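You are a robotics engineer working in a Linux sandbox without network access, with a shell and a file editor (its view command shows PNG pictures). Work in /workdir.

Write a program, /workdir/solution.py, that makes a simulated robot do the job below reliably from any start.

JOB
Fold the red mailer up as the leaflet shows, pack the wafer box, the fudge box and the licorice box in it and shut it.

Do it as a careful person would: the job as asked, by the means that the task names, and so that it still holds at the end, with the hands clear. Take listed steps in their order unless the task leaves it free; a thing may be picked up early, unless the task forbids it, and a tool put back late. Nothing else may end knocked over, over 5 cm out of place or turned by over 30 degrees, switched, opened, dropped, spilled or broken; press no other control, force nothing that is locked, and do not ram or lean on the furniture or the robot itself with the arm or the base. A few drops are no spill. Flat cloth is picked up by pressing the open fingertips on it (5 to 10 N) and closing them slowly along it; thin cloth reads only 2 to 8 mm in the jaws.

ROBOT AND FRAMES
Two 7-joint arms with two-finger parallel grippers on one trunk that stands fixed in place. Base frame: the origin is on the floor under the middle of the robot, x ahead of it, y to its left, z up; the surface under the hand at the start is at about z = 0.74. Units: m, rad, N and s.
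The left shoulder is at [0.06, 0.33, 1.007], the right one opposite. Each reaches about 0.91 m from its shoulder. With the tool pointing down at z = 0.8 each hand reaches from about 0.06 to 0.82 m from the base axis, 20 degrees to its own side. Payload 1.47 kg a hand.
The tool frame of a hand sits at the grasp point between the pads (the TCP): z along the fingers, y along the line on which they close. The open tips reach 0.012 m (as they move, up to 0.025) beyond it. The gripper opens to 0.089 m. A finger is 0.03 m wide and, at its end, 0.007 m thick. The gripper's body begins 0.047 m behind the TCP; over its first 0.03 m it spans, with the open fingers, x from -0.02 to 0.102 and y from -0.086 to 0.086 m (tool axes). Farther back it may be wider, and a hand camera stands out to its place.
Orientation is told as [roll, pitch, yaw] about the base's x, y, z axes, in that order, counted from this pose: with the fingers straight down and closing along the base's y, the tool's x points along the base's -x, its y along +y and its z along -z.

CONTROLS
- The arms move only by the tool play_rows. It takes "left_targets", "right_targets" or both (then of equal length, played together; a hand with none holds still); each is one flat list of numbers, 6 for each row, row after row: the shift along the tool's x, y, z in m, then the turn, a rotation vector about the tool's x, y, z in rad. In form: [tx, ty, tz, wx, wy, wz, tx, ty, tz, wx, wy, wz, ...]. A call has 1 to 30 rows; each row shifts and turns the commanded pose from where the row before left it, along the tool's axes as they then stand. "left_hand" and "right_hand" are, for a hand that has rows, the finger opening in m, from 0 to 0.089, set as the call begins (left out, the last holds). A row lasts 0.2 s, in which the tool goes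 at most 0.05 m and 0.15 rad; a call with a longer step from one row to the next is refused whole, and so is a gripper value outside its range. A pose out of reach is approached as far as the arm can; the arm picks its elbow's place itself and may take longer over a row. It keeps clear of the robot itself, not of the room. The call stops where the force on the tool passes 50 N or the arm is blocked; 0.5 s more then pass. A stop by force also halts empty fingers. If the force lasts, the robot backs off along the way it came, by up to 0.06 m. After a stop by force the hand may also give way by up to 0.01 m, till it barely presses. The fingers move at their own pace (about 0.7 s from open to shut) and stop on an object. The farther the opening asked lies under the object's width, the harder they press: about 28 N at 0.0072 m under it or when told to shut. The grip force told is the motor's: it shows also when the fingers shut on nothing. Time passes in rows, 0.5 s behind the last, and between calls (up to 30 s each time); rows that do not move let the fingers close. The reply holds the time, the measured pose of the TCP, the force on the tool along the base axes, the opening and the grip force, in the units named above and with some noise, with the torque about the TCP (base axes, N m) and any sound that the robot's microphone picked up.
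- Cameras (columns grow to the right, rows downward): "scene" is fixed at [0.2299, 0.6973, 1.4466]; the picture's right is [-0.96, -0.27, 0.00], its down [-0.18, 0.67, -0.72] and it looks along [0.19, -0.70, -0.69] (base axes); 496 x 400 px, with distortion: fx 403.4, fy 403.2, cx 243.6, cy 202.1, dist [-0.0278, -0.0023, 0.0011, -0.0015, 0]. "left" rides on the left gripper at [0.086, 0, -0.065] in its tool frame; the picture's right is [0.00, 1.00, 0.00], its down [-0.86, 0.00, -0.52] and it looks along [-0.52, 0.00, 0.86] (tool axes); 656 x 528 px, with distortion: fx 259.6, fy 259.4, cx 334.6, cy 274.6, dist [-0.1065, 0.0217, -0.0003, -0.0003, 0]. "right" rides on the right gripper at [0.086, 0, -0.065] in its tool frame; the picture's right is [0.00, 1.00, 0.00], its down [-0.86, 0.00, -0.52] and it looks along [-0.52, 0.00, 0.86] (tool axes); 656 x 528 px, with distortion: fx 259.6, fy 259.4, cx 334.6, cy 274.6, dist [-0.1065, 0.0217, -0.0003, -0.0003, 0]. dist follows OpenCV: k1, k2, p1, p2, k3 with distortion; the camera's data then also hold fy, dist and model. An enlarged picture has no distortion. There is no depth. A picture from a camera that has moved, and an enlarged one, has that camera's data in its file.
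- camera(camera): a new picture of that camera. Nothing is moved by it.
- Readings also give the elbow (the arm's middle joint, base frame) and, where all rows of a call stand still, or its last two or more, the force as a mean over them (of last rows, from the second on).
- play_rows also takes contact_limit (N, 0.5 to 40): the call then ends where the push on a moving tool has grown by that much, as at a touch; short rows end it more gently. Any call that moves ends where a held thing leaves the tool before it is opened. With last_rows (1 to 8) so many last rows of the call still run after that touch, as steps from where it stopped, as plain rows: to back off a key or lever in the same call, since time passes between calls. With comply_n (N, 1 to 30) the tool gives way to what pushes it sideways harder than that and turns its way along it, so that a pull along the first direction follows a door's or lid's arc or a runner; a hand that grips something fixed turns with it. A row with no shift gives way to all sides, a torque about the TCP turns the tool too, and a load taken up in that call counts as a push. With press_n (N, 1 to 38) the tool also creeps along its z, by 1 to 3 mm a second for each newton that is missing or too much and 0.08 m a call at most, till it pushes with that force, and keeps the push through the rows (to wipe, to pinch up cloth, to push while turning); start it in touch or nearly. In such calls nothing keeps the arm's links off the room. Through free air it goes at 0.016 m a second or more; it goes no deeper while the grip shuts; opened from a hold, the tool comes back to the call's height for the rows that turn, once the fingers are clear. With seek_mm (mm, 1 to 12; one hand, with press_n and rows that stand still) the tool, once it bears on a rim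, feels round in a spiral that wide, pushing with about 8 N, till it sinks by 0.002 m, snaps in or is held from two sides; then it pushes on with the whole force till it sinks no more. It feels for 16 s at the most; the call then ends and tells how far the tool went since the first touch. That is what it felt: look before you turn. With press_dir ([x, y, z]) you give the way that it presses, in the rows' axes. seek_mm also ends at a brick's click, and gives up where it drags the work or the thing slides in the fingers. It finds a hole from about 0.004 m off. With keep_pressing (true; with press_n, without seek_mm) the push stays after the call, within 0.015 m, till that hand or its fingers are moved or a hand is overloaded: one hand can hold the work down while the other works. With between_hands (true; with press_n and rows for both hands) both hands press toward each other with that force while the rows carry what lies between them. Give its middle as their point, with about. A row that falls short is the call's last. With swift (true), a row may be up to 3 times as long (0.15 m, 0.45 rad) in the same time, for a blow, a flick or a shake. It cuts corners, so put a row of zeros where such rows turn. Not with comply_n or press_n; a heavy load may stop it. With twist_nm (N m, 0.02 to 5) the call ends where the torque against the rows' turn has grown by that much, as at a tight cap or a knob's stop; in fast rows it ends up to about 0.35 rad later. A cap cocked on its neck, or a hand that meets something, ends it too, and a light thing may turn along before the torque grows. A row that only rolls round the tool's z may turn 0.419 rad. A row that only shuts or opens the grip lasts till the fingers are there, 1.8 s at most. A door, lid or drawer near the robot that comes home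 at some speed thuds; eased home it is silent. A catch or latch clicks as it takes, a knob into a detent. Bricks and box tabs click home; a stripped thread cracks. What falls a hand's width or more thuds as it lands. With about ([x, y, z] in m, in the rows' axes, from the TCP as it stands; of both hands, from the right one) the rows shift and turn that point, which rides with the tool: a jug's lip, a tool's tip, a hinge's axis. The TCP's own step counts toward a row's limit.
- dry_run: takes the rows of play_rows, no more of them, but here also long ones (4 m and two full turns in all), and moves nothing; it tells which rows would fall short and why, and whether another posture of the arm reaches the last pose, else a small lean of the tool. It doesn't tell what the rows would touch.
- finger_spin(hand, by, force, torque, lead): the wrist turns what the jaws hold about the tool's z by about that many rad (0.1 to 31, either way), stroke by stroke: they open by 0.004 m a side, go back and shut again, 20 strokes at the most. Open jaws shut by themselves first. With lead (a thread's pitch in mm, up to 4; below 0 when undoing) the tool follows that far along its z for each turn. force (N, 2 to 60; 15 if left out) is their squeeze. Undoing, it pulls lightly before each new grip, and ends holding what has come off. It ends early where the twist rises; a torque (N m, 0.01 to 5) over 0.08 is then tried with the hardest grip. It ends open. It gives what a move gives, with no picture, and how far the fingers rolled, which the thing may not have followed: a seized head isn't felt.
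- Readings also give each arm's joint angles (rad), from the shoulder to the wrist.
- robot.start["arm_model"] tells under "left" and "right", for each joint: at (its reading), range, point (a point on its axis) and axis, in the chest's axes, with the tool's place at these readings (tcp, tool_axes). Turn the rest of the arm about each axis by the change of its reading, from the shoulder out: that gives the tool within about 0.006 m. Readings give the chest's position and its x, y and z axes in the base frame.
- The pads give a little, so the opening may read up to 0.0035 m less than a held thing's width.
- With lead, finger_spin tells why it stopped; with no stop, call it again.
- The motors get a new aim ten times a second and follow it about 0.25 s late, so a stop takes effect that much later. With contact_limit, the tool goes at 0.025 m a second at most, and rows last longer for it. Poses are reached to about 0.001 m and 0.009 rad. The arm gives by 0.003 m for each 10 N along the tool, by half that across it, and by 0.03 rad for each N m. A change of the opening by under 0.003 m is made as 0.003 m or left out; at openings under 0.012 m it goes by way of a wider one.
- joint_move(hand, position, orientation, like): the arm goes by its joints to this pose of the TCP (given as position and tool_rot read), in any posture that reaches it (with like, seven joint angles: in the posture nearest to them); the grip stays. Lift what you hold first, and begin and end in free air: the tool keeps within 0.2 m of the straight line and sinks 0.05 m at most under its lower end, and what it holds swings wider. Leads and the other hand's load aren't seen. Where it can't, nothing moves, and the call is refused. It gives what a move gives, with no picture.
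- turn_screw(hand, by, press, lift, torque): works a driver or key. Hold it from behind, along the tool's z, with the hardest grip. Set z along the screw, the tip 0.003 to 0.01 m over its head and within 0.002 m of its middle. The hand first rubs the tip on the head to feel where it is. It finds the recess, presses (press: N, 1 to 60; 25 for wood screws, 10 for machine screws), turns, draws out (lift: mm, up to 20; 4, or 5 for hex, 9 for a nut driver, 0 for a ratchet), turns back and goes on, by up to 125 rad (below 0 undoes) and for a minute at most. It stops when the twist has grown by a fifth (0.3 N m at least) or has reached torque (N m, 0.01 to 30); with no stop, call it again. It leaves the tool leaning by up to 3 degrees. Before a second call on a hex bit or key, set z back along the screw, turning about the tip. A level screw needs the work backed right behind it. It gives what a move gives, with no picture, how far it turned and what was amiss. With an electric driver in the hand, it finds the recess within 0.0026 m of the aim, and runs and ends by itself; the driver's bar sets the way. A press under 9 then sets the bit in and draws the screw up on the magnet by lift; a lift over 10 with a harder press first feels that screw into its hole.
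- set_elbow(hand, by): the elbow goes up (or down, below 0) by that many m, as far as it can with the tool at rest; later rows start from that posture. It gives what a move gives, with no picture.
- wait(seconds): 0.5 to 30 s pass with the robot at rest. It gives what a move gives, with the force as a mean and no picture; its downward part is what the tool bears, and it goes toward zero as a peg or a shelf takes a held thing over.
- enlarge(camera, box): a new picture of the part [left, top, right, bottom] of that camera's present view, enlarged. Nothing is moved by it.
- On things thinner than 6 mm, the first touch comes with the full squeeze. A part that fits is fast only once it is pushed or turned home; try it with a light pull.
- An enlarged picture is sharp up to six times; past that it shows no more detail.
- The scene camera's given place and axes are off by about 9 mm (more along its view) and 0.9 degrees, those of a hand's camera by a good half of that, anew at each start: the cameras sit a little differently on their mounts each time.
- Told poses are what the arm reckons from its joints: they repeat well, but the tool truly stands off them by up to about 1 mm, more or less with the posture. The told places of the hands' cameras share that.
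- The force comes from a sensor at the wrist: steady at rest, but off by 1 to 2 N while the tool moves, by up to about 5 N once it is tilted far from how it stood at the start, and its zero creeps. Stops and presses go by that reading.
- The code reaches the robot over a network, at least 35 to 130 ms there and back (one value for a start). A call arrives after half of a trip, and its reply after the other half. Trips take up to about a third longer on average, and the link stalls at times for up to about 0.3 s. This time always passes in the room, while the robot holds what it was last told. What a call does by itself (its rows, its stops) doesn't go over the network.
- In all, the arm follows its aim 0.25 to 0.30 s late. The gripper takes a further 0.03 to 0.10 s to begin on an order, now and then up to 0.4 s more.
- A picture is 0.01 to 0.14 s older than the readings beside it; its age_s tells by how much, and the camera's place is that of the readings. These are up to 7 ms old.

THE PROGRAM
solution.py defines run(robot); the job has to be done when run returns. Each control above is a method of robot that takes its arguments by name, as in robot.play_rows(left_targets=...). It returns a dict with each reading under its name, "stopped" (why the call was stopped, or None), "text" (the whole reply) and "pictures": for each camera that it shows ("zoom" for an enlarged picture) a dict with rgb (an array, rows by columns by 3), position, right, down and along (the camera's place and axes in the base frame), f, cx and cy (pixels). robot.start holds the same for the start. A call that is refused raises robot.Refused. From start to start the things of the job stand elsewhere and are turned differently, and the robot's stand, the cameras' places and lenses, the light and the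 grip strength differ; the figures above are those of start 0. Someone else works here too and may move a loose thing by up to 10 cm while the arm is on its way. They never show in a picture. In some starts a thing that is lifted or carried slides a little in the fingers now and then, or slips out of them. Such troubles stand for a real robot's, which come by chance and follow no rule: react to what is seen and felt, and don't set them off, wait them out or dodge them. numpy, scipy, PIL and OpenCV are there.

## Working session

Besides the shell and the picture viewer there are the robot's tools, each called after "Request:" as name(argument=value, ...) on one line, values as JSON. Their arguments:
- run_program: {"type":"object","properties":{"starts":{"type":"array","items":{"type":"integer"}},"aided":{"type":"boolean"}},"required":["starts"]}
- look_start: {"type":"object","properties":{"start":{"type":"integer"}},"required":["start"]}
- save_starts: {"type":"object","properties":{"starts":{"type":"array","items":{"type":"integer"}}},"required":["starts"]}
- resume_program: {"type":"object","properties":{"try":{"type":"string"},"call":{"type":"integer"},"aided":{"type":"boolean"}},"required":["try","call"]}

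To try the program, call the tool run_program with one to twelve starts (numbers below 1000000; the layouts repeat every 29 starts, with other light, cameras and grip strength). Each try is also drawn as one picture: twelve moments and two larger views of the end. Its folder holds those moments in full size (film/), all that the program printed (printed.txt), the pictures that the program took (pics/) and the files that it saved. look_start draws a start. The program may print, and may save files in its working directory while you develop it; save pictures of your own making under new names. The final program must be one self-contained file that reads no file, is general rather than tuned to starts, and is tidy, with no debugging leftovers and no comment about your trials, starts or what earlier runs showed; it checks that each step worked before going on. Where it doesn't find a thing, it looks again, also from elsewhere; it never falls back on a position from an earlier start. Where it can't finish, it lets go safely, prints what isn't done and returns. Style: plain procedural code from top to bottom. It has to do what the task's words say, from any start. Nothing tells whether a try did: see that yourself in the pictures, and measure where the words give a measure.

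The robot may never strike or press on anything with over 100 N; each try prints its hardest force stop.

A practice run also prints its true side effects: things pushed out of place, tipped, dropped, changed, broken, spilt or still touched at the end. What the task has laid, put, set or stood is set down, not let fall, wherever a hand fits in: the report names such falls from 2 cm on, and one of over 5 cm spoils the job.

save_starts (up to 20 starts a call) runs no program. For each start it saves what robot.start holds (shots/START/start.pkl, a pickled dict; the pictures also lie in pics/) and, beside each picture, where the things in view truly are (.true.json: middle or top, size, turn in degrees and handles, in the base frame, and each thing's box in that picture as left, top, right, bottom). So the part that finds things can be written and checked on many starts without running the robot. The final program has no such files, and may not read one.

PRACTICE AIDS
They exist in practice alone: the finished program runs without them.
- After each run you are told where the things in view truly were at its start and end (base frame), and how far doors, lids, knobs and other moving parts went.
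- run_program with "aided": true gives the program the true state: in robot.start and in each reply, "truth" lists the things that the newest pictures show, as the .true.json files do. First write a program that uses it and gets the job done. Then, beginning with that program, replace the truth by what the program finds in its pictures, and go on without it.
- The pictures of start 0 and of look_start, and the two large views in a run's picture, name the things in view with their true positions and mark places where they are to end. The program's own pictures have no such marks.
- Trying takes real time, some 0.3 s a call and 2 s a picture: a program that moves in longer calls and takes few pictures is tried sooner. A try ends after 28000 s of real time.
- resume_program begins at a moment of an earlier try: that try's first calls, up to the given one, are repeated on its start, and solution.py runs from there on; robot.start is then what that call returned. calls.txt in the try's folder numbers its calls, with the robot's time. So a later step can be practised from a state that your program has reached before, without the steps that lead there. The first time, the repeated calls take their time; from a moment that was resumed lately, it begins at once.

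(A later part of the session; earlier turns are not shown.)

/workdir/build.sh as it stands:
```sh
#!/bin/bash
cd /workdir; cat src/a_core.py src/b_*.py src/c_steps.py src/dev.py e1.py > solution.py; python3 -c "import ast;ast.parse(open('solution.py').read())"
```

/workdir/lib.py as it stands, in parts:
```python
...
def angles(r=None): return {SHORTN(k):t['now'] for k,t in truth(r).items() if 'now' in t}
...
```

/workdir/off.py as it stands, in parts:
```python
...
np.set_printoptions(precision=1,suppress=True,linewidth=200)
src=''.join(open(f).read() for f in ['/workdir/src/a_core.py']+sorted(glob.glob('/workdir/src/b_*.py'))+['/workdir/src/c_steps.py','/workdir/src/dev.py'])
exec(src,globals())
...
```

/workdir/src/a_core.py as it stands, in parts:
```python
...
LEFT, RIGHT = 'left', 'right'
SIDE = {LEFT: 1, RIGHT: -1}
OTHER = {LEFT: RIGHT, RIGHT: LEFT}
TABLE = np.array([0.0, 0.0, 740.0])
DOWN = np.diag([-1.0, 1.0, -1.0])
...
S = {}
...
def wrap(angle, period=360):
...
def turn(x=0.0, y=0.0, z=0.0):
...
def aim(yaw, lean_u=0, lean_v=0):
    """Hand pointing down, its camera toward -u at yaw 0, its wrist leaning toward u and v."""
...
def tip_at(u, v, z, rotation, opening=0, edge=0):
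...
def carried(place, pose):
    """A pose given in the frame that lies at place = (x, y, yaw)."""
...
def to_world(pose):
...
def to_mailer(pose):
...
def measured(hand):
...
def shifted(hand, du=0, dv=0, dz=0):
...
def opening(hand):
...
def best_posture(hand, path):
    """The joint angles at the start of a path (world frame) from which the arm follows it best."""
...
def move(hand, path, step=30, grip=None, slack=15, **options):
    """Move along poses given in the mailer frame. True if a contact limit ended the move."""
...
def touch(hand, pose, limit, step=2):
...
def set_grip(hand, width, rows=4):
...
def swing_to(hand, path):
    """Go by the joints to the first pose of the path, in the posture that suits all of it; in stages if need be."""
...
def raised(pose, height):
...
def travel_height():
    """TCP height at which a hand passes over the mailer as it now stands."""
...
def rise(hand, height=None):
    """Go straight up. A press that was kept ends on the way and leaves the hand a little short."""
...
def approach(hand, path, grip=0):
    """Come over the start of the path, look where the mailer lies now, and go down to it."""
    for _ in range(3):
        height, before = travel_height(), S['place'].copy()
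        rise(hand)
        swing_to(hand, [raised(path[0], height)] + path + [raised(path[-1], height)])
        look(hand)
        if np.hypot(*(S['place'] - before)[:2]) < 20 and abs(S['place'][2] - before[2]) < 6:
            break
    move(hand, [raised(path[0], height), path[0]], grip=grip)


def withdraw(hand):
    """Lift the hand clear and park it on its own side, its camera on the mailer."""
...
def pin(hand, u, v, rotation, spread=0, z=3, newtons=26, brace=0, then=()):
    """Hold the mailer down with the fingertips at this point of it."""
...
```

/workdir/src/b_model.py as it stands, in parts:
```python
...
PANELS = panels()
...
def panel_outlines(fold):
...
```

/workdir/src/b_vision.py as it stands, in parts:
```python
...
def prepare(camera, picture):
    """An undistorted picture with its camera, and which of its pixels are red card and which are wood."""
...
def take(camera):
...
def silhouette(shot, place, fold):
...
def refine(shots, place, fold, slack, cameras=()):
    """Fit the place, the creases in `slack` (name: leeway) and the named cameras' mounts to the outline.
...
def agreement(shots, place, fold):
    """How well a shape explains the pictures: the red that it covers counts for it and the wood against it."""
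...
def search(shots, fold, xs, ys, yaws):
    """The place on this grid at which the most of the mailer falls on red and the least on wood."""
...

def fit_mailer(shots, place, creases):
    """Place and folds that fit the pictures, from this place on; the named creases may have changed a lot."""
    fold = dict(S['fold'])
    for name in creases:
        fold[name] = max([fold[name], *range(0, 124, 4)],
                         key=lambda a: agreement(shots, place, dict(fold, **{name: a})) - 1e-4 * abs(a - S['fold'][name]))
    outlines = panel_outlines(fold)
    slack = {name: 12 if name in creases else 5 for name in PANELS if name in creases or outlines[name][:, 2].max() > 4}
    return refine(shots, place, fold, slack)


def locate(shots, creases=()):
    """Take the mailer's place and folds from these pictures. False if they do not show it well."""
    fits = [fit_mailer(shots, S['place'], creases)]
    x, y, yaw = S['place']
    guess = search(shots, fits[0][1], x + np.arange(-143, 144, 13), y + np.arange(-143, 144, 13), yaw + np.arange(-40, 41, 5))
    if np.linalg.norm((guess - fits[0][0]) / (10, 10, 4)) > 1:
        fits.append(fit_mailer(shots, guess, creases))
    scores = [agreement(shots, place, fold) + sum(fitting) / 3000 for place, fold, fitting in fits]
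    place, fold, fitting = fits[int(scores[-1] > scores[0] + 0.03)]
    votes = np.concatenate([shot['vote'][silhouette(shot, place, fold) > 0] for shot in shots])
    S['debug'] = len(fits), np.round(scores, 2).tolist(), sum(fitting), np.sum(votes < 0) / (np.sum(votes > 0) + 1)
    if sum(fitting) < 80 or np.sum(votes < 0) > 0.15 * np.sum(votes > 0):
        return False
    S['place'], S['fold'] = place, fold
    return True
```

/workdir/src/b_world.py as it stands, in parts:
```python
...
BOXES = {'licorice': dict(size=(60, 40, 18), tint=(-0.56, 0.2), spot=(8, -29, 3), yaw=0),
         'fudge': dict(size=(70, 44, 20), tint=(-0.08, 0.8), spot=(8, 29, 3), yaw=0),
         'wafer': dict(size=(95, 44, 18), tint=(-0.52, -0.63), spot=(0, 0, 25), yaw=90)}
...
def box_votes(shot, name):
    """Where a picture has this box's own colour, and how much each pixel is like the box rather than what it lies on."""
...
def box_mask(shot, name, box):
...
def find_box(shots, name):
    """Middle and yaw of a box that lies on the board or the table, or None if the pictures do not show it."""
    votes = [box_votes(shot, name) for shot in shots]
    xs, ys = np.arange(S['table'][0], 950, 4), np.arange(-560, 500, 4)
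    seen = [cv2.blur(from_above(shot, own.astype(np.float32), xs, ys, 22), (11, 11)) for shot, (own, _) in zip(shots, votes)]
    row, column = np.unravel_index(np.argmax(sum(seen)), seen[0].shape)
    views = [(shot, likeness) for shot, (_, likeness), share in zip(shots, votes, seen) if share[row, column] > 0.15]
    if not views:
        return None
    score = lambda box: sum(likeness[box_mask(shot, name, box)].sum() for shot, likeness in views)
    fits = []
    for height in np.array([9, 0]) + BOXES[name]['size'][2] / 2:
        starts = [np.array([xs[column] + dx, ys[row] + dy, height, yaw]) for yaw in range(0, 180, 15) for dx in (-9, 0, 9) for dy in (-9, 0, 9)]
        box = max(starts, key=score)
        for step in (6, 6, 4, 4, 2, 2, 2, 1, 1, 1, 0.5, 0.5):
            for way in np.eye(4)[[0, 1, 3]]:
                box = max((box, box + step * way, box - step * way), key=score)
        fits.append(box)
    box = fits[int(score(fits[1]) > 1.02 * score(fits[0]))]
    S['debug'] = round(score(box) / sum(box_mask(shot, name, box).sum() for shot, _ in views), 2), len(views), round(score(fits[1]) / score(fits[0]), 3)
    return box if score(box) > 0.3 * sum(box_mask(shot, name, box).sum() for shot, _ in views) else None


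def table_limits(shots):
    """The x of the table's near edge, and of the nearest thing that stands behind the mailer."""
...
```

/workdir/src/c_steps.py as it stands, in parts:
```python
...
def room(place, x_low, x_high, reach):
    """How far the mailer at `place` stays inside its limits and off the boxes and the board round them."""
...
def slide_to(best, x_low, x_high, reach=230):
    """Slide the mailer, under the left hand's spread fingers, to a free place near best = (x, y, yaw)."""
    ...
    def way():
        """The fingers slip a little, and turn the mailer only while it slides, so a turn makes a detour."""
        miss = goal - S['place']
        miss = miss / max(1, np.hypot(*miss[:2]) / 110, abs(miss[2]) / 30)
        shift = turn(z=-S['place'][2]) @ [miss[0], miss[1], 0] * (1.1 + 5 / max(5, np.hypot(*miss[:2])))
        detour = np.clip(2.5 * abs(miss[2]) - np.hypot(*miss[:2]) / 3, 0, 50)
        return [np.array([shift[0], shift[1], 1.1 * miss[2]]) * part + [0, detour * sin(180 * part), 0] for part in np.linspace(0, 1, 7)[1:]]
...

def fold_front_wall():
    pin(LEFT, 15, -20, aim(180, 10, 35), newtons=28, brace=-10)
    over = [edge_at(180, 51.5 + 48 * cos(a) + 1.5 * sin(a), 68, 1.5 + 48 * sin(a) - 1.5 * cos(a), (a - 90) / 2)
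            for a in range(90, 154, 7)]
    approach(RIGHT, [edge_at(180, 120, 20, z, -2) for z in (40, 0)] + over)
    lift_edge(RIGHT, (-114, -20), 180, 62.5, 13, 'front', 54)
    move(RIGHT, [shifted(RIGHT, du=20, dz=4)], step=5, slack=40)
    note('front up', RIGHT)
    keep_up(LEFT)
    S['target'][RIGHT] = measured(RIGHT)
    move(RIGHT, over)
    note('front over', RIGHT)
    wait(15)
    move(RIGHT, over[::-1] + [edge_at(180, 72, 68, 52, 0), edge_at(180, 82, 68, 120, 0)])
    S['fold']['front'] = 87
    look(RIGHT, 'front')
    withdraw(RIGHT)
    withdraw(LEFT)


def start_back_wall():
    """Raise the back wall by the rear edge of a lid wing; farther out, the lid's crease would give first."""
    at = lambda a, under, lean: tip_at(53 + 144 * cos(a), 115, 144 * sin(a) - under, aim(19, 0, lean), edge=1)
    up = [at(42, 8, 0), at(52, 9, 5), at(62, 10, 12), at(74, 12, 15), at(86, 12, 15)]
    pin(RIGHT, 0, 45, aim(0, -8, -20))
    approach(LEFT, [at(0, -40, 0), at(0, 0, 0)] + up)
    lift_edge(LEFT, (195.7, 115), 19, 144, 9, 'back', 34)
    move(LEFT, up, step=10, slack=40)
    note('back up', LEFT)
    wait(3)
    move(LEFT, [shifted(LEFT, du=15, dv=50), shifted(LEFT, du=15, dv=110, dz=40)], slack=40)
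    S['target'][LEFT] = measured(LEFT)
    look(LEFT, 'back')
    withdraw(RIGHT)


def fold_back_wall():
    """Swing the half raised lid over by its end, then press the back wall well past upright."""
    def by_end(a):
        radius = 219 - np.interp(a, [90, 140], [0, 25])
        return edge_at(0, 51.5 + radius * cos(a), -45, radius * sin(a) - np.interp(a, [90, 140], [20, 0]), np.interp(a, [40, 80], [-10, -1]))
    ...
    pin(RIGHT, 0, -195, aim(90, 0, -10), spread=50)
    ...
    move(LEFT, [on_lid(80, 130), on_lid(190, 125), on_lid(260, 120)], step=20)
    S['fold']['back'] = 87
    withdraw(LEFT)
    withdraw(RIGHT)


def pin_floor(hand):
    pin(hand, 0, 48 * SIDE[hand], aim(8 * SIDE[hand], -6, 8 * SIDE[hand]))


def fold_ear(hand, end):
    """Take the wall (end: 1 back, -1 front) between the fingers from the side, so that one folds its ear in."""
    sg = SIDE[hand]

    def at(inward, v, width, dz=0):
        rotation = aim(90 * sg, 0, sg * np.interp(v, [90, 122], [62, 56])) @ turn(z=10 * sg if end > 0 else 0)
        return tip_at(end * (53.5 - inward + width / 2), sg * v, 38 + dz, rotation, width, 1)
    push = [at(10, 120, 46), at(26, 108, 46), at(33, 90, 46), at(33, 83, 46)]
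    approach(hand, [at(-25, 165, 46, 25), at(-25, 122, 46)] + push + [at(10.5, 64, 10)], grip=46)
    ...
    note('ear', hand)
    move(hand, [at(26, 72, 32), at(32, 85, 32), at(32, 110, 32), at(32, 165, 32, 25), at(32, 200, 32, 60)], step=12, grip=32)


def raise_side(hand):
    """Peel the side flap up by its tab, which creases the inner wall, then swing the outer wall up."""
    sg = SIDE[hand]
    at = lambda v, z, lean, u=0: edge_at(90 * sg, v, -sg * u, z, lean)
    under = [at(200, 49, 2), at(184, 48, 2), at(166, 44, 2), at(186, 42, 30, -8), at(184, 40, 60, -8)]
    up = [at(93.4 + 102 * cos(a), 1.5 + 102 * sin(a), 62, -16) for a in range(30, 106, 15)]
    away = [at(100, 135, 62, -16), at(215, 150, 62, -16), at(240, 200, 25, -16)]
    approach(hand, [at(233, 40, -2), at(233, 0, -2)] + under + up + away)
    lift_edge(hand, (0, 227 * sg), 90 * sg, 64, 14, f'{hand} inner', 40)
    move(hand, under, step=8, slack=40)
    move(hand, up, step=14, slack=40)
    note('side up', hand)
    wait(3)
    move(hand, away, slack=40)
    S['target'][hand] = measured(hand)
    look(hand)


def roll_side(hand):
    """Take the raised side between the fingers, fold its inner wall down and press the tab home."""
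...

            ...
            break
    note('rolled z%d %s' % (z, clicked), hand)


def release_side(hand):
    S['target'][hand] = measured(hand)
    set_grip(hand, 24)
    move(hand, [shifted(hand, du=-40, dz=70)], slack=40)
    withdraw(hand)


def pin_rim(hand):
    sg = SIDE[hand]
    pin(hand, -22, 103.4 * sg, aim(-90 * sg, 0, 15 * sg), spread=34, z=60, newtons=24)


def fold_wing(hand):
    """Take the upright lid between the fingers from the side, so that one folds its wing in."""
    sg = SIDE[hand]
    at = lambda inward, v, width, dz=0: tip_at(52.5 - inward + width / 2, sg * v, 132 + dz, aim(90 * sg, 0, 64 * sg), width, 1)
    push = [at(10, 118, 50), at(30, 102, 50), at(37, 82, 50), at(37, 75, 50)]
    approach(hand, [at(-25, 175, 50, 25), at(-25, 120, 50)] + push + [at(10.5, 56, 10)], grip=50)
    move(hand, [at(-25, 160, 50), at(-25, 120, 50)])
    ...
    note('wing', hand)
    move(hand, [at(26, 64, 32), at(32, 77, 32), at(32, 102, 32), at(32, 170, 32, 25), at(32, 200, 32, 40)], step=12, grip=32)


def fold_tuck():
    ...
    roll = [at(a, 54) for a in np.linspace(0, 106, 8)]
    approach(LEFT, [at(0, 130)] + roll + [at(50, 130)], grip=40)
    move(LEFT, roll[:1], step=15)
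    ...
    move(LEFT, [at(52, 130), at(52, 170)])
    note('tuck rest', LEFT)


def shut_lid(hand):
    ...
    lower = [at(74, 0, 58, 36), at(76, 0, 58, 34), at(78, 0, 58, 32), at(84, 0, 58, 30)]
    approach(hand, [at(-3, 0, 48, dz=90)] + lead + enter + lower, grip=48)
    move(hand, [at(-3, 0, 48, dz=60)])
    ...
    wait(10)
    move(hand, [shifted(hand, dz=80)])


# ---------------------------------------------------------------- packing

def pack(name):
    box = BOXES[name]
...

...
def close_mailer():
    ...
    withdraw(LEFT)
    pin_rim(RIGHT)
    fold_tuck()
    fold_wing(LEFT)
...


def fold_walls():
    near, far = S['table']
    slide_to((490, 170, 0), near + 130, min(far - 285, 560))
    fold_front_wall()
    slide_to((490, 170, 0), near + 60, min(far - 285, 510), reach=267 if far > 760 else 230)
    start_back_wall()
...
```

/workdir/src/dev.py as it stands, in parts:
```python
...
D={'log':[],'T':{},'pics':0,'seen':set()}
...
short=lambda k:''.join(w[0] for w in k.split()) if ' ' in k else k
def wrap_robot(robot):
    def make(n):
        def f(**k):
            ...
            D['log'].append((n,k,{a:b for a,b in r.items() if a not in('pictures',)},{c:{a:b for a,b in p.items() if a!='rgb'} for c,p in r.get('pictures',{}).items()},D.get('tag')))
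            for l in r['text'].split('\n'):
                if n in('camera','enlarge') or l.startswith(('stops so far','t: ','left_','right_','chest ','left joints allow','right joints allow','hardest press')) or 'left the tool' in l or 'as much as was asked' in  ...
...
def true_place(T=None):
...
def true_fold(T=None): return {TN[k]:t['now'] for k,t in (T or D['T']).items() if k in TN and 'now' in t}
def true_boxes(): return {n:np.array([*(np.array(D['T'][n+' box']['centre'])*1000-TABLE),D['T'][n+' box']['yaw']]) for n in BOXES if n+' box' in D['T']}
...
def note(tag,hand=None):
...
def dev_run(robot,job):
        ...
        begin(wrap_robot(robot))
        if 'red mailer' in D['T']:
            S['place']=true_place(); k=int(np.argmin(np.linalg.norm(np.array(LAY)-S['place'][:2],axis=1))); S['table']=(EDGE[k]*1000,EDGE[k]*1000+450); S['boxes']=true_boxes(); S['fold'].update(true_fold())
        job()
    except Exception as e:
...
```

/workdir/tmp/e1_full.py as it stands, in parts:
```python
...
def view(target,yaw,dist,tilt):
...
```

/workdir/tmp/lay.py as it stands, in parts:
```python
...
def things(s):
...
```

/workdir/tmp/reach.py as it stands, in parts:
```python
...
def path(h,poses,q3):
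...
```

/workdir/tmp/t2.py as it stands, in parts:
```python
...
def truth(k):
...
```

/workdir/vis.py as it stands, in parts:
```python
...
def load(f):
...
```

```bash
cd /workdir && cp src/c_steps.py tmp/c_steps_v1.py && python3 - <<'E'
p='src/b_world.py'; s=open(p).read()
s=s.replace("1.02 * score","1.03 * score")
s=''.join(l for l in s.splitlines(True) if "S['debug']" not in l)
s+='''

# ---------------------------------------------------------------- looking

def look(hand=None, *creases):
    """See where the mailer lies and how the named creases stand, with every camera that has a view."""
    shots = [take(camera) for camera in CAMERAS if camera in ('scene', hand) or measured(camera)[0][2] > 230]
    S['held at'] = {side: measured(side)[0] for side in SIDE}
    if not locate(shots, creases):
        raise RuntimeError('the mailer was lost from sight')
    return shots


def viewpoint(yaw, tilt, distance):
    """The hand's pose (world frame) in which its camera looks at the flat mailer, tilted toward `yaw`."""
    rotation = turn(z=yaw) @ aim(0, 31 - tilt)
    return to_world(([60, 0, 0], DOWN))[0] - rotation @ (distance * np.array([-0.52, 0, 0.86]) + [86, 0, -65]), rotation


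def survey():
    """Find the flat mailer, look at it from all sides to learn how the cameras sit, and find the other things."""
    shots = [prepare(camera, picture) for camera, picture in S['robot'].start['pictures'].items()]
    for _ in range(4):
        place = search(shots, S['fold'], np.arange(200, 800, 20), np.arange(-200, 450, 20), np.arange(-180, 180, 8))
        S['mount'] = {camera: np.zeros(6) for camera in CAMERAS}
        S['place'], _, fitting = refine(shots, place, S['fold'], {}, CAMERAS)
        views = []
        for hand in (LEFT, RIGHT) if sum(fitting) > 200 else ():
            withdraw(OTHER[hand])
            poses = [viewpoint(SIDE[hand] * yaw, tilt, distance) for yaw, tilt, distance in (
                (20, 25, 310), (-90, 25, 330), (180, 35, 280), (90, 30, 300), (-40, 45, 390), (-80, 45, 390))]
            for pose in [pose for pose in poses if best_posture(hand, [pose])[1] > 0.2][:4]:
                swing_to(hand, [to_mailer(pose)])
                views.append(take(hand))
        withdraw(RIGHT)
        withdraw(LEFT)
        shots = [take(camera) for camera in CAMERAS]
        S['place'], _, fitting = refine(views + shots, S['place'], S['fold'], {}, CAMERAS)
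        if views and min(fitting) > 60:
            S['table'] = table_limits(views + shots)
            boxes = {name: find_box(views[-2:] + shots, name) for name in BOXES}
            S['boxes'] = {name: box for name, box in boxes.items() if box is not None}
            return
    raise RuntimeError('the flat mailer was not found')
'''
open(p,'w').write(s)

p='src/b_vision.py'; s=open(p).read()
i=s.index('def fit_mailer'); s=s[:i]+'''def fit_mailer(shots, place, creases):
    """Place and folds that fit the pictures, from this place on; the named creases may have changed a lot."""
    fold = dict(S['fold'])
    slack = {name: 5 for name, outline in panel_outlines(fold).items() if outline[:, 2].max() > 4}
    if creases:
        place = refine(shots, place, fold, slack)[0]
    for name in creases:
        fold[name] = max([fold[name], *range(0, 124, 4)],
                         key=lambda a: agreement(shots, place, dict(fold, **{name: a})) - 1e-4 * abs(a - S['fold'][name]))
    return refine(shots, place, fold, dict(slack, **dict.fromkeys(creases, 12)))


def locate(shots, creases):
    """Take the mailer's place and folds from these pictures. False if they do not show it well."""
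    fits = [fit_mailer(shots, S['place'], creases)]
    x, y, yaw = S['place']
    guess = search(shots, S['fold'], x + np.arange(-143, 144, 13), y + np.arange(-143, 144, 13), yaw + np.arange(-40, 41, 5))
    if np.linalg.norm((guess - fits[0][0]) / (10, 10, 4)) > 1:
        fits.append(fit_mailer(shots, guess, creases))
    scores = [agreement(shots, place, fold) + sum(fitting) / 3000 for place, fold, fitting in fits]
    place, fold, fitting = fits[int(scores[-1] > scores[0] + 0.03)]
    votes = np.concatenate([shot['vote'][silhouette(shot, place, fold) > 0] for shot in shots])
    S['debug'] = len(fits), np.round(scores, 2).tolist(), int(sum(fitting)), round(float(np.sum(votes < 0) / (np.sum(votes > 0) + 1)), 2)
    if sum(fitting) < 80 or np.sum(votes < 0) > 0.2 * np.sum(votes > 0):
        return False
    S['place'], S['fold'] = place, fold
    return True
'''
open(p,'w').write(s)

p='src/a_core.py'; s=open(p).read()
s=s.replace("TABLE = np","CAMERAS = ('scene', LEFT, RIGHT)\nTABLE = np")
s=s.replace('''    for _ in range(3):
        height, before = travel_height(), S['place'].copy()
        rise(hand)
        swing_to(hand, [raised(path[0], height)] + path + [raised(path[-1], height)])
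        look(hand)
        if np.hypot(*(S['place'] - before)[:2]) < 20 and abs(S['place'][2] - before[2]) < 6:
            break
    move(hand''','''    height, before = travel_height(), S['place'].copy()
    rise(hand)
    swing_to(hand, [raised(path[0], height)] + path + [raised(path[-1], height)])
    look(hand)
    if np.linalg.norm((S['place'] - before) / (25, 25, 8)) > 1:
        raise RuntimeError('the mailer had moved')
    move(hand''')
s=s.replace('''    sg = SIDE[hand]
    rise(hand)
    swing_to(hand, [to_mailer((np.array([440, 150 + 290 * sg, 300]), aim(-90 * sg, 0, 15 * sg)))])
''','''    sg = SIDE[hand]
    parked = np.array([440, 150 + 290 * sg, 300]), aim(-90 * sg, 0, 15 * sg)
    if np.linalg.norm(measured(hand)[0] - parked[0]) > 5:
        rise(hand)
        swing_to(hand, [to_mailer(parked)])
''')
open(p,'w').write(s)

p='src/c_steps.py'; s=open(p).read()
s=s.replace('''        miss = goal - S['place']
        if np.hypot(*miss[:2]) < 25 and abs(miss[2]) < 5 + tries / 2 and room(S['place'], x_low, x_high, reach) > -2 * tries:
            return
''','''        miss, spare = goal - S['place'], tries or 6
        if np.hypot(*miss[:2]) < 23 + 2 * spare and abs(miss[2]) < 5 + spare / 2 and room(S['place'], x_low, x_high, reach) > -spare:
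            withdraw(LEFT)
            return
''')
s=s.replace('''def fold_front_wall():
    pin(''','''def fold_front_wall():
    near, far = S['table']
    slide_to((490, 170, 0), near + 135, min(far - 285, 560))
    pin(''')
s=s.replace('''    S['fold']['front'] = 87
    look(RIGHT, 'front')
    withdraw(RIGHT)
    withdraw(LEFT)
''','''    S['fold'].update({'front': 87, 'left front ear': -15, 'right front ear': -15})
''')
s=s.replace('''    pin(RIGHT, 0, 45, aim(0, -8, -20))
''','''    near, far = S['table']
    slide_to((490, 170, 0), near + 60, min(far - 285, 510), reach=267 if far > 760 else 230)
    pin(RIGHT, 0, 45, aim(0, -8, -20))
''')
s=s.replace('''    S['target'][LEFT] = measured(LEFT)
    look(LEFT, 'back')
    withdraw(RIGHT)
''','''    S['fold']['back'] = 35
''')
s=s.replace('''    S['fold']['back'] = 87
    withdraw(LEFT)
    withdraw(RIGHT)
''','''    S['fold'].update({'back': 86, 'left back ear': -8, 'right back ear': -8})
''')
s=s.replace('''def pin_floor(hand):
''','''def slide_for_sides():
    near, far = S['table']
    slide_to((500, 170, 0), max(near + 60, 455), min(far - 175, 530), reach=267)


def pin_floor(hand):
''')
s=s.replace('''at(32, 200, 32, 60)], step=12, grip=32)

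''','''at(32, 200, 32, 60)], step=12, grip=32)
    S['fold'][f"{hand} {'back' if end > 0 else 'front'} ear"] = 96


def fold_ears(hand):
    ears = {f'{hand} back ear': 1, f'{hand} front ear': -1}
    slide_for_sides()
    pin_floor(OTHER[hand])
    for name, end in ears.items():
        if S['fold'][name] < 70:
            fold_ear(hand, end)
    move(hand, [tip_at(0, 200 * SIDE[hand], 100, aim(90 * SIDE[hand], 0, 56 * SIDE[hand]))])
    look(hand, *ears)

''')
s=s.replace('''    approach(hand, [at(233, 40, -2)''','''    if hand == LEFT:
        slide_for_sides()
    pin_floor(OTHER[hand])
    approach(hand, [at(233, 40, -2)''')
s=s.replace('''    move(hand, away, slack=40)
    S['target'][hand] = measured(hand)
    look(hand)
''','''    move(hand, away, slack=40)
    S['fold'].update({f'{hand} outer': 48, f'{hand} top': 8, f'{hand} inner': 32})
''')
s=s.replace('''    note('rolled z%d %s' % (z, clicked), hand)


def release_side(hand):
    S['target'][hand] = measured(hand)
    set_grip(hand, 24)
    move(hand, [shifted(hand, du=-40, dz=70)], slack=40)
    withdraw(hand)
''','''    note('rolled z%d %s' % (z, clicked), hand)
    if not clicked:
        raise RuntimeError(f'the {hand} tab did not click home')
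    S['locked'].add(hand)
    S['fold'].update({f'{hand} {name}': 90 for name in ('outer', 'top', 'inner', 'front ear', 'back ear')})


def roll_sides():
    """Roll the right side in while the left hand holds the floor, then the left one while the right hand holds its wall."""
    pin_floor(LEFT)
    roll_side(RIGHT)
    move(RIGHT, [shifted(RIGHT, dz=5)] * 3, grip=3, slack=45)
    withdraw(LEFT)
    roll_side(LEFT)
    for hand in (LEFT, RIGHT):
        S['target'][hand] = measured(hand)
        set_grip(hand, 24)
        move(hand, [shifted(hand, du=-40, dz=70)], slack=40)
        withdraw(hand)
''')
s=s.replace('''    approach(hand, [at(-25, 175, 50, 25)''','''    pin_rim(OTHER[hand])
    approach(hand, [at(-25, 175, 50, 25)''')
s=s.replace('''at(32, 200, 32, 40)], step=12, grip=32)
''','''at(32, 200, 32, 40)], step=12, grip=32)
    S['fold'][f'{hand} wing'] = 96
''')
s=s.replace('''    approach(LEFT, [at(0, 130)]''','''    pin_rim(RIGHT)
    approach(LEFT, [at(0, 130)]''')
s=s.replace('''    note('tuck rest', LEFT)
''','''    S['fold']['tuck'] = 50
''')
s=s.replace('''    approach(hand, [at(-3, 0, 48, dz=90)]''','''    pin_rim(OTHER[hand])
    approach(hand, [at(-3, 0, 48, dz=90)]''')
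s=s.replace('''    move(hand, [shifted(hand, dz=80)])
''','''    move(hand, [shifted(hand, dz=80)])
    S['fold'].update({'lid': 91, 'tuck': 89})
''')
i=s.index('def pack(name)')
s=s[:i]+'''def pick(name):
    """Take a box across its width, looking again from close by till it lies where the hand is sent."""
    _, width, height = BOXES[name]['size']

    def over(dz, side):
        x, y, z, yaw = S['boxes'][name]
        return to_mailer(carried((x, y, yaw + side), tip_at(0, 0, z + height / 2 - 10 + dz, aim(0, -18), width)))
    for _ in range(4):
        before = S['boxes'][name]
        side = max((0, 180), key=lambda side: best_posture(RIGHT, [to_world(over(dz, side)) for dz in (130, 0)])[1])
        rise(RIGHT, 170)
        swing_to(RIGHT, [over(130, side), over(0, side)])
        shots = [take(RIGHT)]
        see_box(shots, name)
        side += 180 * round((before[3] - S['boxes'][name][3]) / 180)
        if np.linalg.norm((S['boxes'][name] - before)[:2]) < 25 and abs(wrap(S['boxes'][name][3] - before[3], 180)) < 15:
            before = S['boxes'][name]
            move(RIGHT, [over(45, side)], grip=width + 22)
            see_box(shots + [take(RIGHT)], name)
            side += 180 * round((before[3] - S['boxes'][name][3]) / 180)
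            if np.linalg.norm((S['boxes'][name] - before)[:2]) < 10:
                break
    else:
        raise RuntimeError(f'the {name} box did not keep still')
    move(RIGHT, [over(30, side)])
    move(RIGHT, [over(0, side)], step=8)
    set_grip(RIGHT, width - 3, 6)
    S['taken from'] = to_world(over(0, side))
    move(RIGHT, [over(110, side)])
    note('picked ' + name, RIGHT)


def see_box(shots, name):
    box = find_box(shots, name)
    if box is None:
        raise RuntimeError(f'the {name} box was not seen')
    S['boxes'][name] = box


def pack(name):
    box = BOXES[name]
    _, width, height = box['size']
    if name not in S['boxes']:
        see_box(look(), name)
    pick(name)
    u, v, floor = box['spot']
    rotation = turn(0, -18 if box['yaw'] else 0) @ turn(z=box['yaw']) @ aim(0, -18)
    at = lambda du, dv, z: tip_at(u + du, v + dv, z, rotation, width)
    low = floor + height - 10
    way = [at(-35, -230 - v, 125), at(-35, 0, 120), at(-12, 0, 88), at(0, 0, 60), at(0, 0, low + 12)]
    swing_to(RIGHT, way)
    look(RIGHT)
    move(RIGHT, way[1:2])
    move(RIGHT, way[2:], step=12)
    touch(RIGHT, at(0, 0, low - 4), 2, step=1)
    note('down ' + name, RIGHT)
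    move(RIGHT, [shifted(RIGHT, dz=1)] * 3, grip=width + 6)
    S['taken from'] = None
    move(RIGHT, way[3:0:-1], step=15)
    shot, spot = take(RIGHT), to_world(([u, v, floor + height / 2], DOWN))[0]
    mask = box_mask(shot, name, np.array([*spot, S['place'][2] + box['yaw']]))
    note('seen %.2f' % np.mean(box_votes(shot, name)[1][mask]))
    if np.mean(box_votes(shot, name)[1][mask]) > 0.15:
        S['packed'].add(name)
    move(RIGHT, way[:1])


# ---------------------------------------------------------------- the job

def clear_hands():
    """Put back a box that is still held, let go of the mailer and park both hands."""
    if S['taken from'] is not None:
        above = raised(to_mailer(S['taken from']), 150)
        rise(RIGHT)
        swing_to(RIGHT, [above, to_mailer(S['taken from'])])
        touch(RIGHT, to_mailer(S['taken from']), 3, step=5)
        S['taken from'] = None
        set_grip(RIGHT, opening(RIGHT) + 15)
    for hand in sorted(SIDE, key=lambda hand: -measured(hand)[0][2]):
        S['target'][hand] = measured(hand)
        if S['reading'][hand + '_gripper_force'] > 3 and 3 < opening(hand) < 70:
            set_grip(hand, opening(hand) + 14)
        withdraw(hand)


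def carry_out(action, arguments, angles):
    """Do a step and look at what came of it, again if need be. `angles`: the least that its creases must keep."""
    for _ in range(4):
        try:
            action(*arguments)
            finished = True
        except RuntimeError as trouble:
            print(f'Trying again: {trouble}.')
            finished = False
        clear_hands()
        shots = look(None, *angles)
        if action is pack and arguments[0] not in S['packed']:
            see_box(shots, *arguments)
        elif finished and all(S['fold'][name] >= least for name, least in angles.items()):
            return
    raise RuntimeError('four tries were not enough')


def begin(robot):
    start = robot.start
    S.update(robot=robot, reading=start, arm_model=start['arm_model'], chest=np.array(start['chest position']) * 1000 - TABLE,
             fold=dict.fromkeys(PANELS, 0.0), place=np.zeros(3), mount={camera: np.zeros(6) for camera in CAMERAS},
             clicks=0, locked=set(), packed=set())
    S['target'], S['taken from'] = {hand: measured(hand) for hand in SIDE}, None


STEPS = [('fold up the front wall', fold_front_wall, (), {'front': 76}),
         ('lift the back wall', start_back_wall, (), {'back': 18}),
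         ('fold up the back wall', fold_back_wall, (), {'back': 76}),
         *[(f'fold in the {hand} ears', fold_ears, (hand,), {f'{hand} back ear': 70, f'{hand} front ear': 70}) for hand in (RIGHT, LEFT)],
         *[(f'raise the {hand} side', raise_side, (hand,), {f'{hand} outer': 28}) for hand in (LEFT, RIGHT)],
         ('roll the sides in', roll_sides, (), {'left outer': 78, 'right outer': 78}),
         *[(f'pack the {name} box', pack, (name,), {}) for name in BOXES],
         ('fold the right wing', fold_wing, (RIGHT,), {'right wing': 75}),
         ('fold the tuck flap', fold_tuck, (), {'tuck': 30}),
         ('fold the left wing', fold_wing, (LEFT,), {'left wing': 75}),
         ('shut the lid', shut_lid, (LEFT,), {'lid': 80})]
'''
open(p,'w').write(s)

p='src/dev.py'; s=open(p).read()
s=s.replace("            for l in r['text']","""            for nm,t in T.items():
                if nm.endswith(' box') or nm in('red mailer','treat board'):
                    c=np.array([*np.array(t['centre'])*1000,t['yaw']]); o=D.setdefault('pos',{}).get(nm)
                    if o is not None and np.abs(c-o)[:3].max()>15 and not(nm=='red mailer' and 'press_n' in k) and not (nm.endswith(' box') and S['taken from'] is not None): print('  [%d] JUMP %s %s->%s'%(len(D['log']),nm,o,c))
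                    D['pos'][nm]=c
            for l in r['text']""")
s+='''
_look=look
def look(hand=None,*creases):
    import sys
    D['tag']=sys._getframe(1).f_code.co_name+':'+sys._getframe(2).f_code.co_name; tag=D['tag']
    try: return _look(hand,*creases)
    finally:
        D['tag']=None
        if 'red mailer' in D['T']:
            e=S['place']-true_place(); F=true_fold(); c=' '.join('%s=%.0f/%.0f'%(short(k),S['fold'][k],F.get(k,-99)) for k in creases)
            bad=np.abs(e).max()>3 or abs(e[2])>1.5 or S['debug'][2]<100 or S['debug'][3]>0.12
            if bad: print('  [%d] look %s err %s %s'%(len(D['log']),tag,e,S['debug']))
            if c: print(' ',len(D['log']),c,end='\\n' if hand is None else '')
'''
open(p,'w').write(s)
E
cat > e1.py <<'E'
D['mute']=('peel','front','back','ear','side','stage','down','picked','wing','tuck','entered','seen')
def job():
    D['tag']='survey'; survey(); D['tag']=None; B=true_boxes()
    print('place',true_place(),'err',S['place']-true_place(),'table',[int(x) for x in S['table']],'boxes',[int(np.abs(S['boxes'][n]-B[n])[:3].max()) if n in S['boxes'] and n in B else None for n in BOXES])
    for words,*step in STEPS:
        carry_out(*step)
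    note('end')
def run(robot):
    def j():
        S['place']=np.zeros(3); job()
    dev_run(robot,j)
E
python3 - <<'E'
p='/workdir/src/dev.py'; s=open(p).read()
s=s.replace("        if 'red mailer' in D['T']:\n            S['place']=true_place(); k=","        if 0:\n            S['place']=true_place(); k=")
open(p,'w').write(s)
E
./build.sh; cat > tmp/s1.py <<'E'
import sys; sys.path.insert(0,'/workdir'); sys.path.insert(0,'/workdir/tmp')
from t2 import *
for k in range(0,29):
    T=truth(k); st=pickle.load(open('/workdir/shots/%d/start.pkl'%k,'rb')); begin(types.SimpleNamespace(start=st)); o=''
    S['reading']=dict(st); S['place']=true_place(T)
    for hand in (LEFT,RIGHT):
        sg=-SIDE[hand]; S['reading'][OTHER[hand]+'_joint angles']=best_posture(OTHER[hand],[(np.array([440, 150 + 290 * sg, 300]), aim(-90 * sg, 0, 15 * sg))])[0]
        poses = [viewpoint(SIDE[hand] * yaw, tilt, distance) for yaw, tilt, distance in ((20, 25, 310), (-90, 25, 330), (180, 35, 280), (90, 30, 300), (-40, 45, 390), (-80, 45, 390))]
        o+=''.join('x' if best_posture(hand,[p])[1]>0.2 else '.' for p in poses)+' '
    print(k,o,end='| ')
E
python3 tmp/s1.py
```

```text
0 xxxx.x xxxxxx | 1 xxxxxx ....xx | 2 xxxxxx xx..xx | 3 xxxxxx xxxxxx | 4 xxxxxx xxxxxx | 5 xxxxxx xx..xx | 6 xxxxxx ....xx | 7 xxxxxx xx..xx | 8 xxxxxx ....xx | 9 xxxxxx xxxxxx | 10 xxxxxx xx..xx | 11 xxxxxx xx..xx | 12 xxxxxx xxxxxx | 13 xxxxxx xxxxxx | 14 xxxxxx ....xx | 15 xxxxxx ....xx | 16 xxxxxx xx..xx | 17 xxxxxx xxxxxx | 18 xxxxxx xx..xx | 19 xxxxxx xxxxxx | 20 xxxxxx xxxxxx | 21 xxxxxx xx..xx | 22 xxxxxx xxxxxx | 23 xxxxxx xxxxxx | 24 xxxxxx xxxxxx | 25 xxxxxx xxxxxx | 26 xx.xxx xx.xxx | 27 xxxxxx .x..xx | 28 xxxxxx ....xx | 
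```

Request:
run_program(starts=[46,35], aided=true)

```text
start 46: the program ran to its end; ended at 303 s after 176 calls; force stops 0; side effects: none; picture: runs/087_start46/film.png
truly, at the start (base frame, m): red mailer middle [0.306, 0.197, 0.741], turned -93.0 degrees; wafer box middle [0.51, -0.071, 0.758], turned -42.0 degrees; red mailer inside top [0.31, 0.197, 0.743], turned -93.0 degrees; fudge box middle [0.459, -0.139, 0.759], turned -37.0 degrees; licorice box middle [0.408, -0.207, 0.758], turned -32.0 degrees; treat board middle [0.459, -0.139, 0.744], turned -37.0 degrees; red mailer back wall middle [0.389, 0.192, 0.741], turned to -0.0 degrees (shut 90.0, open 0.0); red mailer lid middle [0.471, 0.188, 0.741], turned to -0.0 degrees (shut 90.0, open 0.0); red mailer right lid wing middle [0.465, 0.083, 0.741], turned to 0.0 degrees (shut 90.0, open 0.0); red mailer right back ear middle [0.382, 0.08, 0.741], turned to 0.0 degrees (shut 90.0, open 0.0); red mailer left lid wing middle [0.476, 0.293, 0.741], turned to 0.0 degrees (shut 90.0, open 0.0); red mailer left back ear middle [0.394, 0.305, 0.741], turned to 0.0 degrees (shut 90.0, open 0.0); red mailer tuck flap middle [0.548, 0.184, 0.741], turned to -0.0 degrees (shut 90.0, open 0.0); red mailer right inner wall middle [0.296, 0.003, 0.741], turned to -0.0 degrees (shut 90.0, open 0.0); red mailer right wall top middle [0.298, 0.037, 0.741], turned to -0.0 degrees (shut 90.0, open 0.0); red mailer right outer wall middle [0.3, 0.072, 0.741], turned to -0.0 degrees (shut 90.0, open 0.0)
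truly, at the end (base frame, m): red mailer middle [0.399, 0.183, 0.771], turned -96.0 degrees; wafer box middle [0.51, -0.071, 0.758], turned -42.0 degrees; red mailer inside top [0.403, 0.182, 0.77], turned -96.0 degrees; fudge box middle [0.459, -0.139, 0.759], turned -37.0 degrees; licorice box middle [0.408, -0.207, 0.758], turned -32.0 degrees; red mailer left front ear middle [0.379, 0.298, 0.829], turned to -14.9 degrees (shut 90.0, open 0.0); red mailer left inner wall middle [0.421, 0.375, 0.771], turned to 0.2 degrees (shut 90.0, open 0.0); red mailer left wall top middle [0.417, 0.342, 0.771], turned to -0.2 degrees (shut 90.0, open 0.0); treat board middle [0.459, -0.139, 0.744], turned -37.0 degrees; red mailer left outer wall middle [0.413, 0.307, 0.771], turned to 0.0 degrees (shut 90.0, open 0.0); red mailer right inner wall middle [0.377, -0.01, 0.771], turned to -0.0 degrees (shut 90.0, open 0.0); red mailer right front ear middle [0.354, 0.075, 0.829], turned to -14.9 degrees (shut 90.0, open 0.0); red mailer right wall top middle [0.381, 0.024, 0.771], turned to 0.0 degrees (shut 90.0, open 0.0); red mailer left back ear middle [0.484, 0.286, 0.742], turned to 0.0 degrees (shut 90.0, open 0.0); red mailer right outer wall middle [0.385, 0.059, 0.771], turned to 0.1 degrees (shut 90.0, open 0.0); red mailer front wall middle [0.372, 0.186, 0.827], turned to 85.1 degrees (shut 90.0, open 0.0)
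truly, parts that move: red mailer back wall turns from 90 (shut) to 0 (open) degrees: -0 at the start, -0 to 79 on the way, 34.2 at the end; red mailer lid turns from 90 (shut) to 0 (open) degrees: -0 at the start, -1.7 to 10.8 on the way, 0.1 at the end; red mailer right lid wing turns from 90 (shut) to 0 (open) degrees: 0 at the start, 0 to 0 on the way, 0 at the end; red mailer right back ear turns from 90 (shut) to 0 (open) degrees: 0 at the start, 0 to 0 on the way, 0 at the end; red mailer left lid wing turns from 90 (shut) to 0 (open) degrees: 0 at the start, -0.2 to 12.7 on the way, 0.1 at the end; red mailer left back ear turns from 90 (shut) to 0 (open) degrees: 0 at the start, 0 to 0 on the way, 0 at the end; red mailer tuck flap turns from 90 (shut) to 0 (open) degrees: -0 at the start, -0.1 to 0.2 on the way, 0.2 at the end; red mailer right inner wall turns from 90 (shut) to 0 (open) degrees: -0 at the start, -0 to -0 on the way, -0 at the end
place [306. 197.  -3.] err [ 0.  -0.   0.1] table [198, 702] boxes [1, 9, 1]
36 slid: F [-8.  1. 19.] w77  [ 90.8 -20.6 -10.9]
50 slid: F [-3. -1. 20.] w77  [12.7  4.7  2.5]
  80 front=10/10  98 front=91/88
  121 back=1/3  130 back=3/4  [142] JUMP red mailer [ 401.  187.  741. -101.]->[399. 183. 771. -96.]
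  [146] look carry_out:job err [-8.6  1.7 -0.3] (2, [1.59, 1.55], 445, 0.18)
  146 back=-0/34
  [151] look approach:pin err [ 36.1 -10.8  -0. ] (2, [1.21, 1.71], 164, 0.12)
Trying again: the mailer had moved.
  [156] look carry_out:job err [-8.5  1.4 -0.3] (2, [1.36, 1.61], 442, 0.18)
  156 back=-0/34
  [161] look approach:pin err [ 36.2 -10.2  -0. ] (2, [1.26, 1.71], 166, 0.12)
Trying again: the mailer had moved.
  [166] look carry_out:job err [-8.5  1.6 -0.3] (2, [1.23, 1.63], 440, 0.17)
  166 back=-0/34
  [171] look approach:pin err [ 36.2 -10.1  -0. ] (2, [1.26, 1.7], 165, 0.12)
Trying again: the mailer had moved.
  [176] look carry_out:job err [-8.5  1.5 -0.3] (2, [1.22, 1.64], 441, 0.17)
  176 back=-0/34
FAILED RuntimeError('four tries were not enough') ['j:1161', 'job:1157', 'carry_out:1052']

start 35: the program ran to its end; ended at 1134 s after 654 calls; force stops 1, the hardest at 50 N; side effects: none; picture: runs/087_start35/film.png
truly, at the start (base frame, m): red mailer middle [0.56, 0.14, 0.741], turned -94.0 degrees; wafer box middle [0.802, -0.266, 0.758], turned -129.0 degrees; red mailer inside top [0.564, 0.14, 0.743], turned -94.0 degrees; fudge box middle [0.732, -0.218, 0.759], turned -124.0 degrees; licorice box middle [0.662, -0.17, 0.758], turned -119.0 degrees; red mailer front wall middle [0.478, 0.147, 0.741], turned to 0.0 degrees (shut 90.0, open 0.0); red mailer right front ear middle [0.47, 0.034, 0.741], turned to -0.0 degrees (shut 90.0, open 0.0); red mailer left front ear middle [0.487, 0.259, 0.741], turned to -0.0 degrees (shut 90.0, open 0.0); red mailer right outer wall middle [0.551, 0.016, 0.741], turned to -0.0 degrees (shut 90.0, open 0.0); red mailer right wall top middle [0.548, -0.019, 0.741], turned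 to -0.0 degrees (shut 90.0, open 0.0); red mailer left outer wall middle [0.569, 0.265, 0.741], turned to -0.0 degrees (shut 90.0, open 0.0); red mailer back wall middle [0.643, 0.134, 0.741], turned to -0.0 degrees (shut 90.0, open 0.0); treat board middle [0.732, -0.218, 0.744], turned -124.0 degrees; red mailer right inner wall middle [0.546, -0.053, 0.741], turned to -0.0 degrees (shut 90.0, open 0.0); red mailer left wall top middle [0.572, 0.3, 0.741], turned to -0.0 degrees (shut 90.0, open 0.0); red mailer right back ear middle [0.633, 0.022, 0.741], turned to 0.0 degrees (shut 90.0, open 0.0)
truly, at the end (base frame, m): red mailer middle [0.483, 0.166, 0.741], turned -88.0 degrees; wafer box middle [0.802, -0.266, 0.758], turned -129.0 degrees; red mailer inside top [0.487, 0.166, 0.743], turned -88.0 degrees; fudge box middle [0.732, -0.218, 0.759], turned -124.0 degrees; licorice box middle [0.662, -0.17, 0.758], turned -119.0 degrees; red mailer left inner wall middle [0.478, 0.31, 0.823], turned to 35.2 degrees (shut 90.0, open 0.0); red mailer left lid wing middle [0.543, 0.273, 0.854], turned to -1.1 degrees (shut 90.0, open 0.0); red mailer right lid wing middle [0.549, 0.063, 0.854], turned to -1.3 degrees (shut 90.0, open 0.0); red mailer right inner wall middle [0.488, -0.019, 0.765], turned to 42.6 degrees (shut 90.0, open 0.0); red mailer tuck flap middle [0.553, 0.168, 0.931], turned to 1.0 degrees (shut 90.0, open 0.0); red mailer left outer wall middle [0.479, 0.281, 0.765], turned to 46.8 degrees (shut 90.0, open 0.0); red mailer left front ear middle [0.449, 0.252, 0.773], turned to 96.0 degrees (shut 90.0, open 0.0); red mailer right front ear middle [0.428, 0.052, 0.771], turned to -10.3 degrees (shut 90.0, open 0.0); red mailer right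 wall top middle [0.488, 0.006, 0.743], turned to 0.9 degrees (shut 90.0, open 0.0); red mailer left back ear middle [0.512, 0.253, 0.773], turned to 98.7 degrees (shut 90.0, open 0.0); red mailer lid middle [0.545, 0.168, 0.854], turned to -0.7 degrees (shut 90.0, open 0.0)
truly, parts that move: red mailer front wall turns from 90 (shut) to 0 (open) degrees: 0 at the start, 0 to 147.1 on the way, 85.5 at the end; red mailer right front ear turns from 90 (shut) to 0 (open) degrees: -0 at the start, -28 to -0 on the way, -10.3 at the end; red mailer left front ear turns from 90 (shut) to 0 (open) degrees: -0 at the start, -28 to 168.4 on the way, 96 at the end; red mailer right outer wall turns from 90 (shut) to 0 (open) degrees: -0 at the start, -0.1 to 8.8 on the way, 1.4 at the end; red mailer right wall top turns from 90 (shut) to 0 (open) degrees: -0 at the start, -1.1 to 14 on the way, 0.9 at the end; red mailer left outer wall turns from 90 (shut) to 0 (open) degrees: -0 at the start, -0 to 89 on the way, 46.8 at the end; red mailer back wall turns from 90 (shut) to 0 (open) degrees: -0 at the start, -0.4 to 145.7 on the way, 84.7 at the end; red mailer right inner wall turns from 90 (shut) to 0 (open) degrees: -0 at the start, -0 to 44.9 on the way, 42.6 at the end
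place [560.  140.   -4.1] err [ 0.4  0.4 -0.2] table [399, 882] boxes [1, 2, 1]
  44 front=10/8  62 front=97/88
72 slid: F [ 7. -3. 20.] w77 front=87 rfe=-14 lfe=-14 [-50.3  26.7   6.6]
  [99] stopped in row 28 (right hand): the force on the tool passed its limit at 50 N (the readings are from after the stop); the commanded pose is now the measured one
  102 back=0/1  109 back=0/0  116 back=0/0  123 back=0/0  130 back=0/0  137 back=0/0  144 back=0/0  151 back=0/0Trying again: the back panel did not come off the table.
  158 back=0/0
168 slid: F [-8. -4. 22.] w76 front=72 [33.1 30.  -6.8]
  198 back=0/1  207 back=4/4  223 back=35/34
  251 back=88/86
  [264] look approach:fold_ear err [ 1.   0.4 -0.1] (1, [1.01], 199, 0.14)
  [289] look fold_ears:carry_out err [ 1.8 -3.4 -0.1] (1, [1.53], 219, 0.03)
  289 rbe=96/99 rfe=96/-8  296 rbe=96/99 rfe=96/-8
  334 lbe=95/99 lfe=96/97  341 lbe=97/99 lfe=96/97
  364 li=5/5  382 lo=47/47
  405 ri=5/4  423 ro=0/1
  444 ri=35/43  451 ri=35/43  458 ri=35/43  465 ri=36/43  [472] look lift_edge:raise_side err [ 0.9 -3.4 -0.2] (1, [1.5], 164, 0.01)
  472 ri=36/43  479 ri=36/43  [486] look lift_edge:raise_side err [ 1.  -3.2 -0.1] (1, [1.51], 164, 0.01)
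  486 ri=36/43  493 ri=36/43Trying again: the right inner panel did not come off the table.
  500 ro=-0/1
  [521] look lift_edge:raise_side err [ 0.5 -3.5  0. ] (1, [1.51], 169, 0.01)
  521 ri=35/43  528 ri=37/43  535 ri=37/43  542 ri=37/43  549 ri=37/43  556 ri=37/43  563 ri=37/43  570 ri=37/43Trying again: the right inner panel did not come off the table.
  577 ro=0/1
  598 ri=36/43  605 ri=36/43  612 ri=37/43  619 ri=36/43  626 ri=36/43  633 ri=36/43  640 ri=36/43  647 ri=36/43Trying again: the right inner panel did not come off the table.
  654 ro=0/1
FAILED RuntimeError('four tries were not enough') ['j:1161', 'job:1157', 'carry_out:1052']
```

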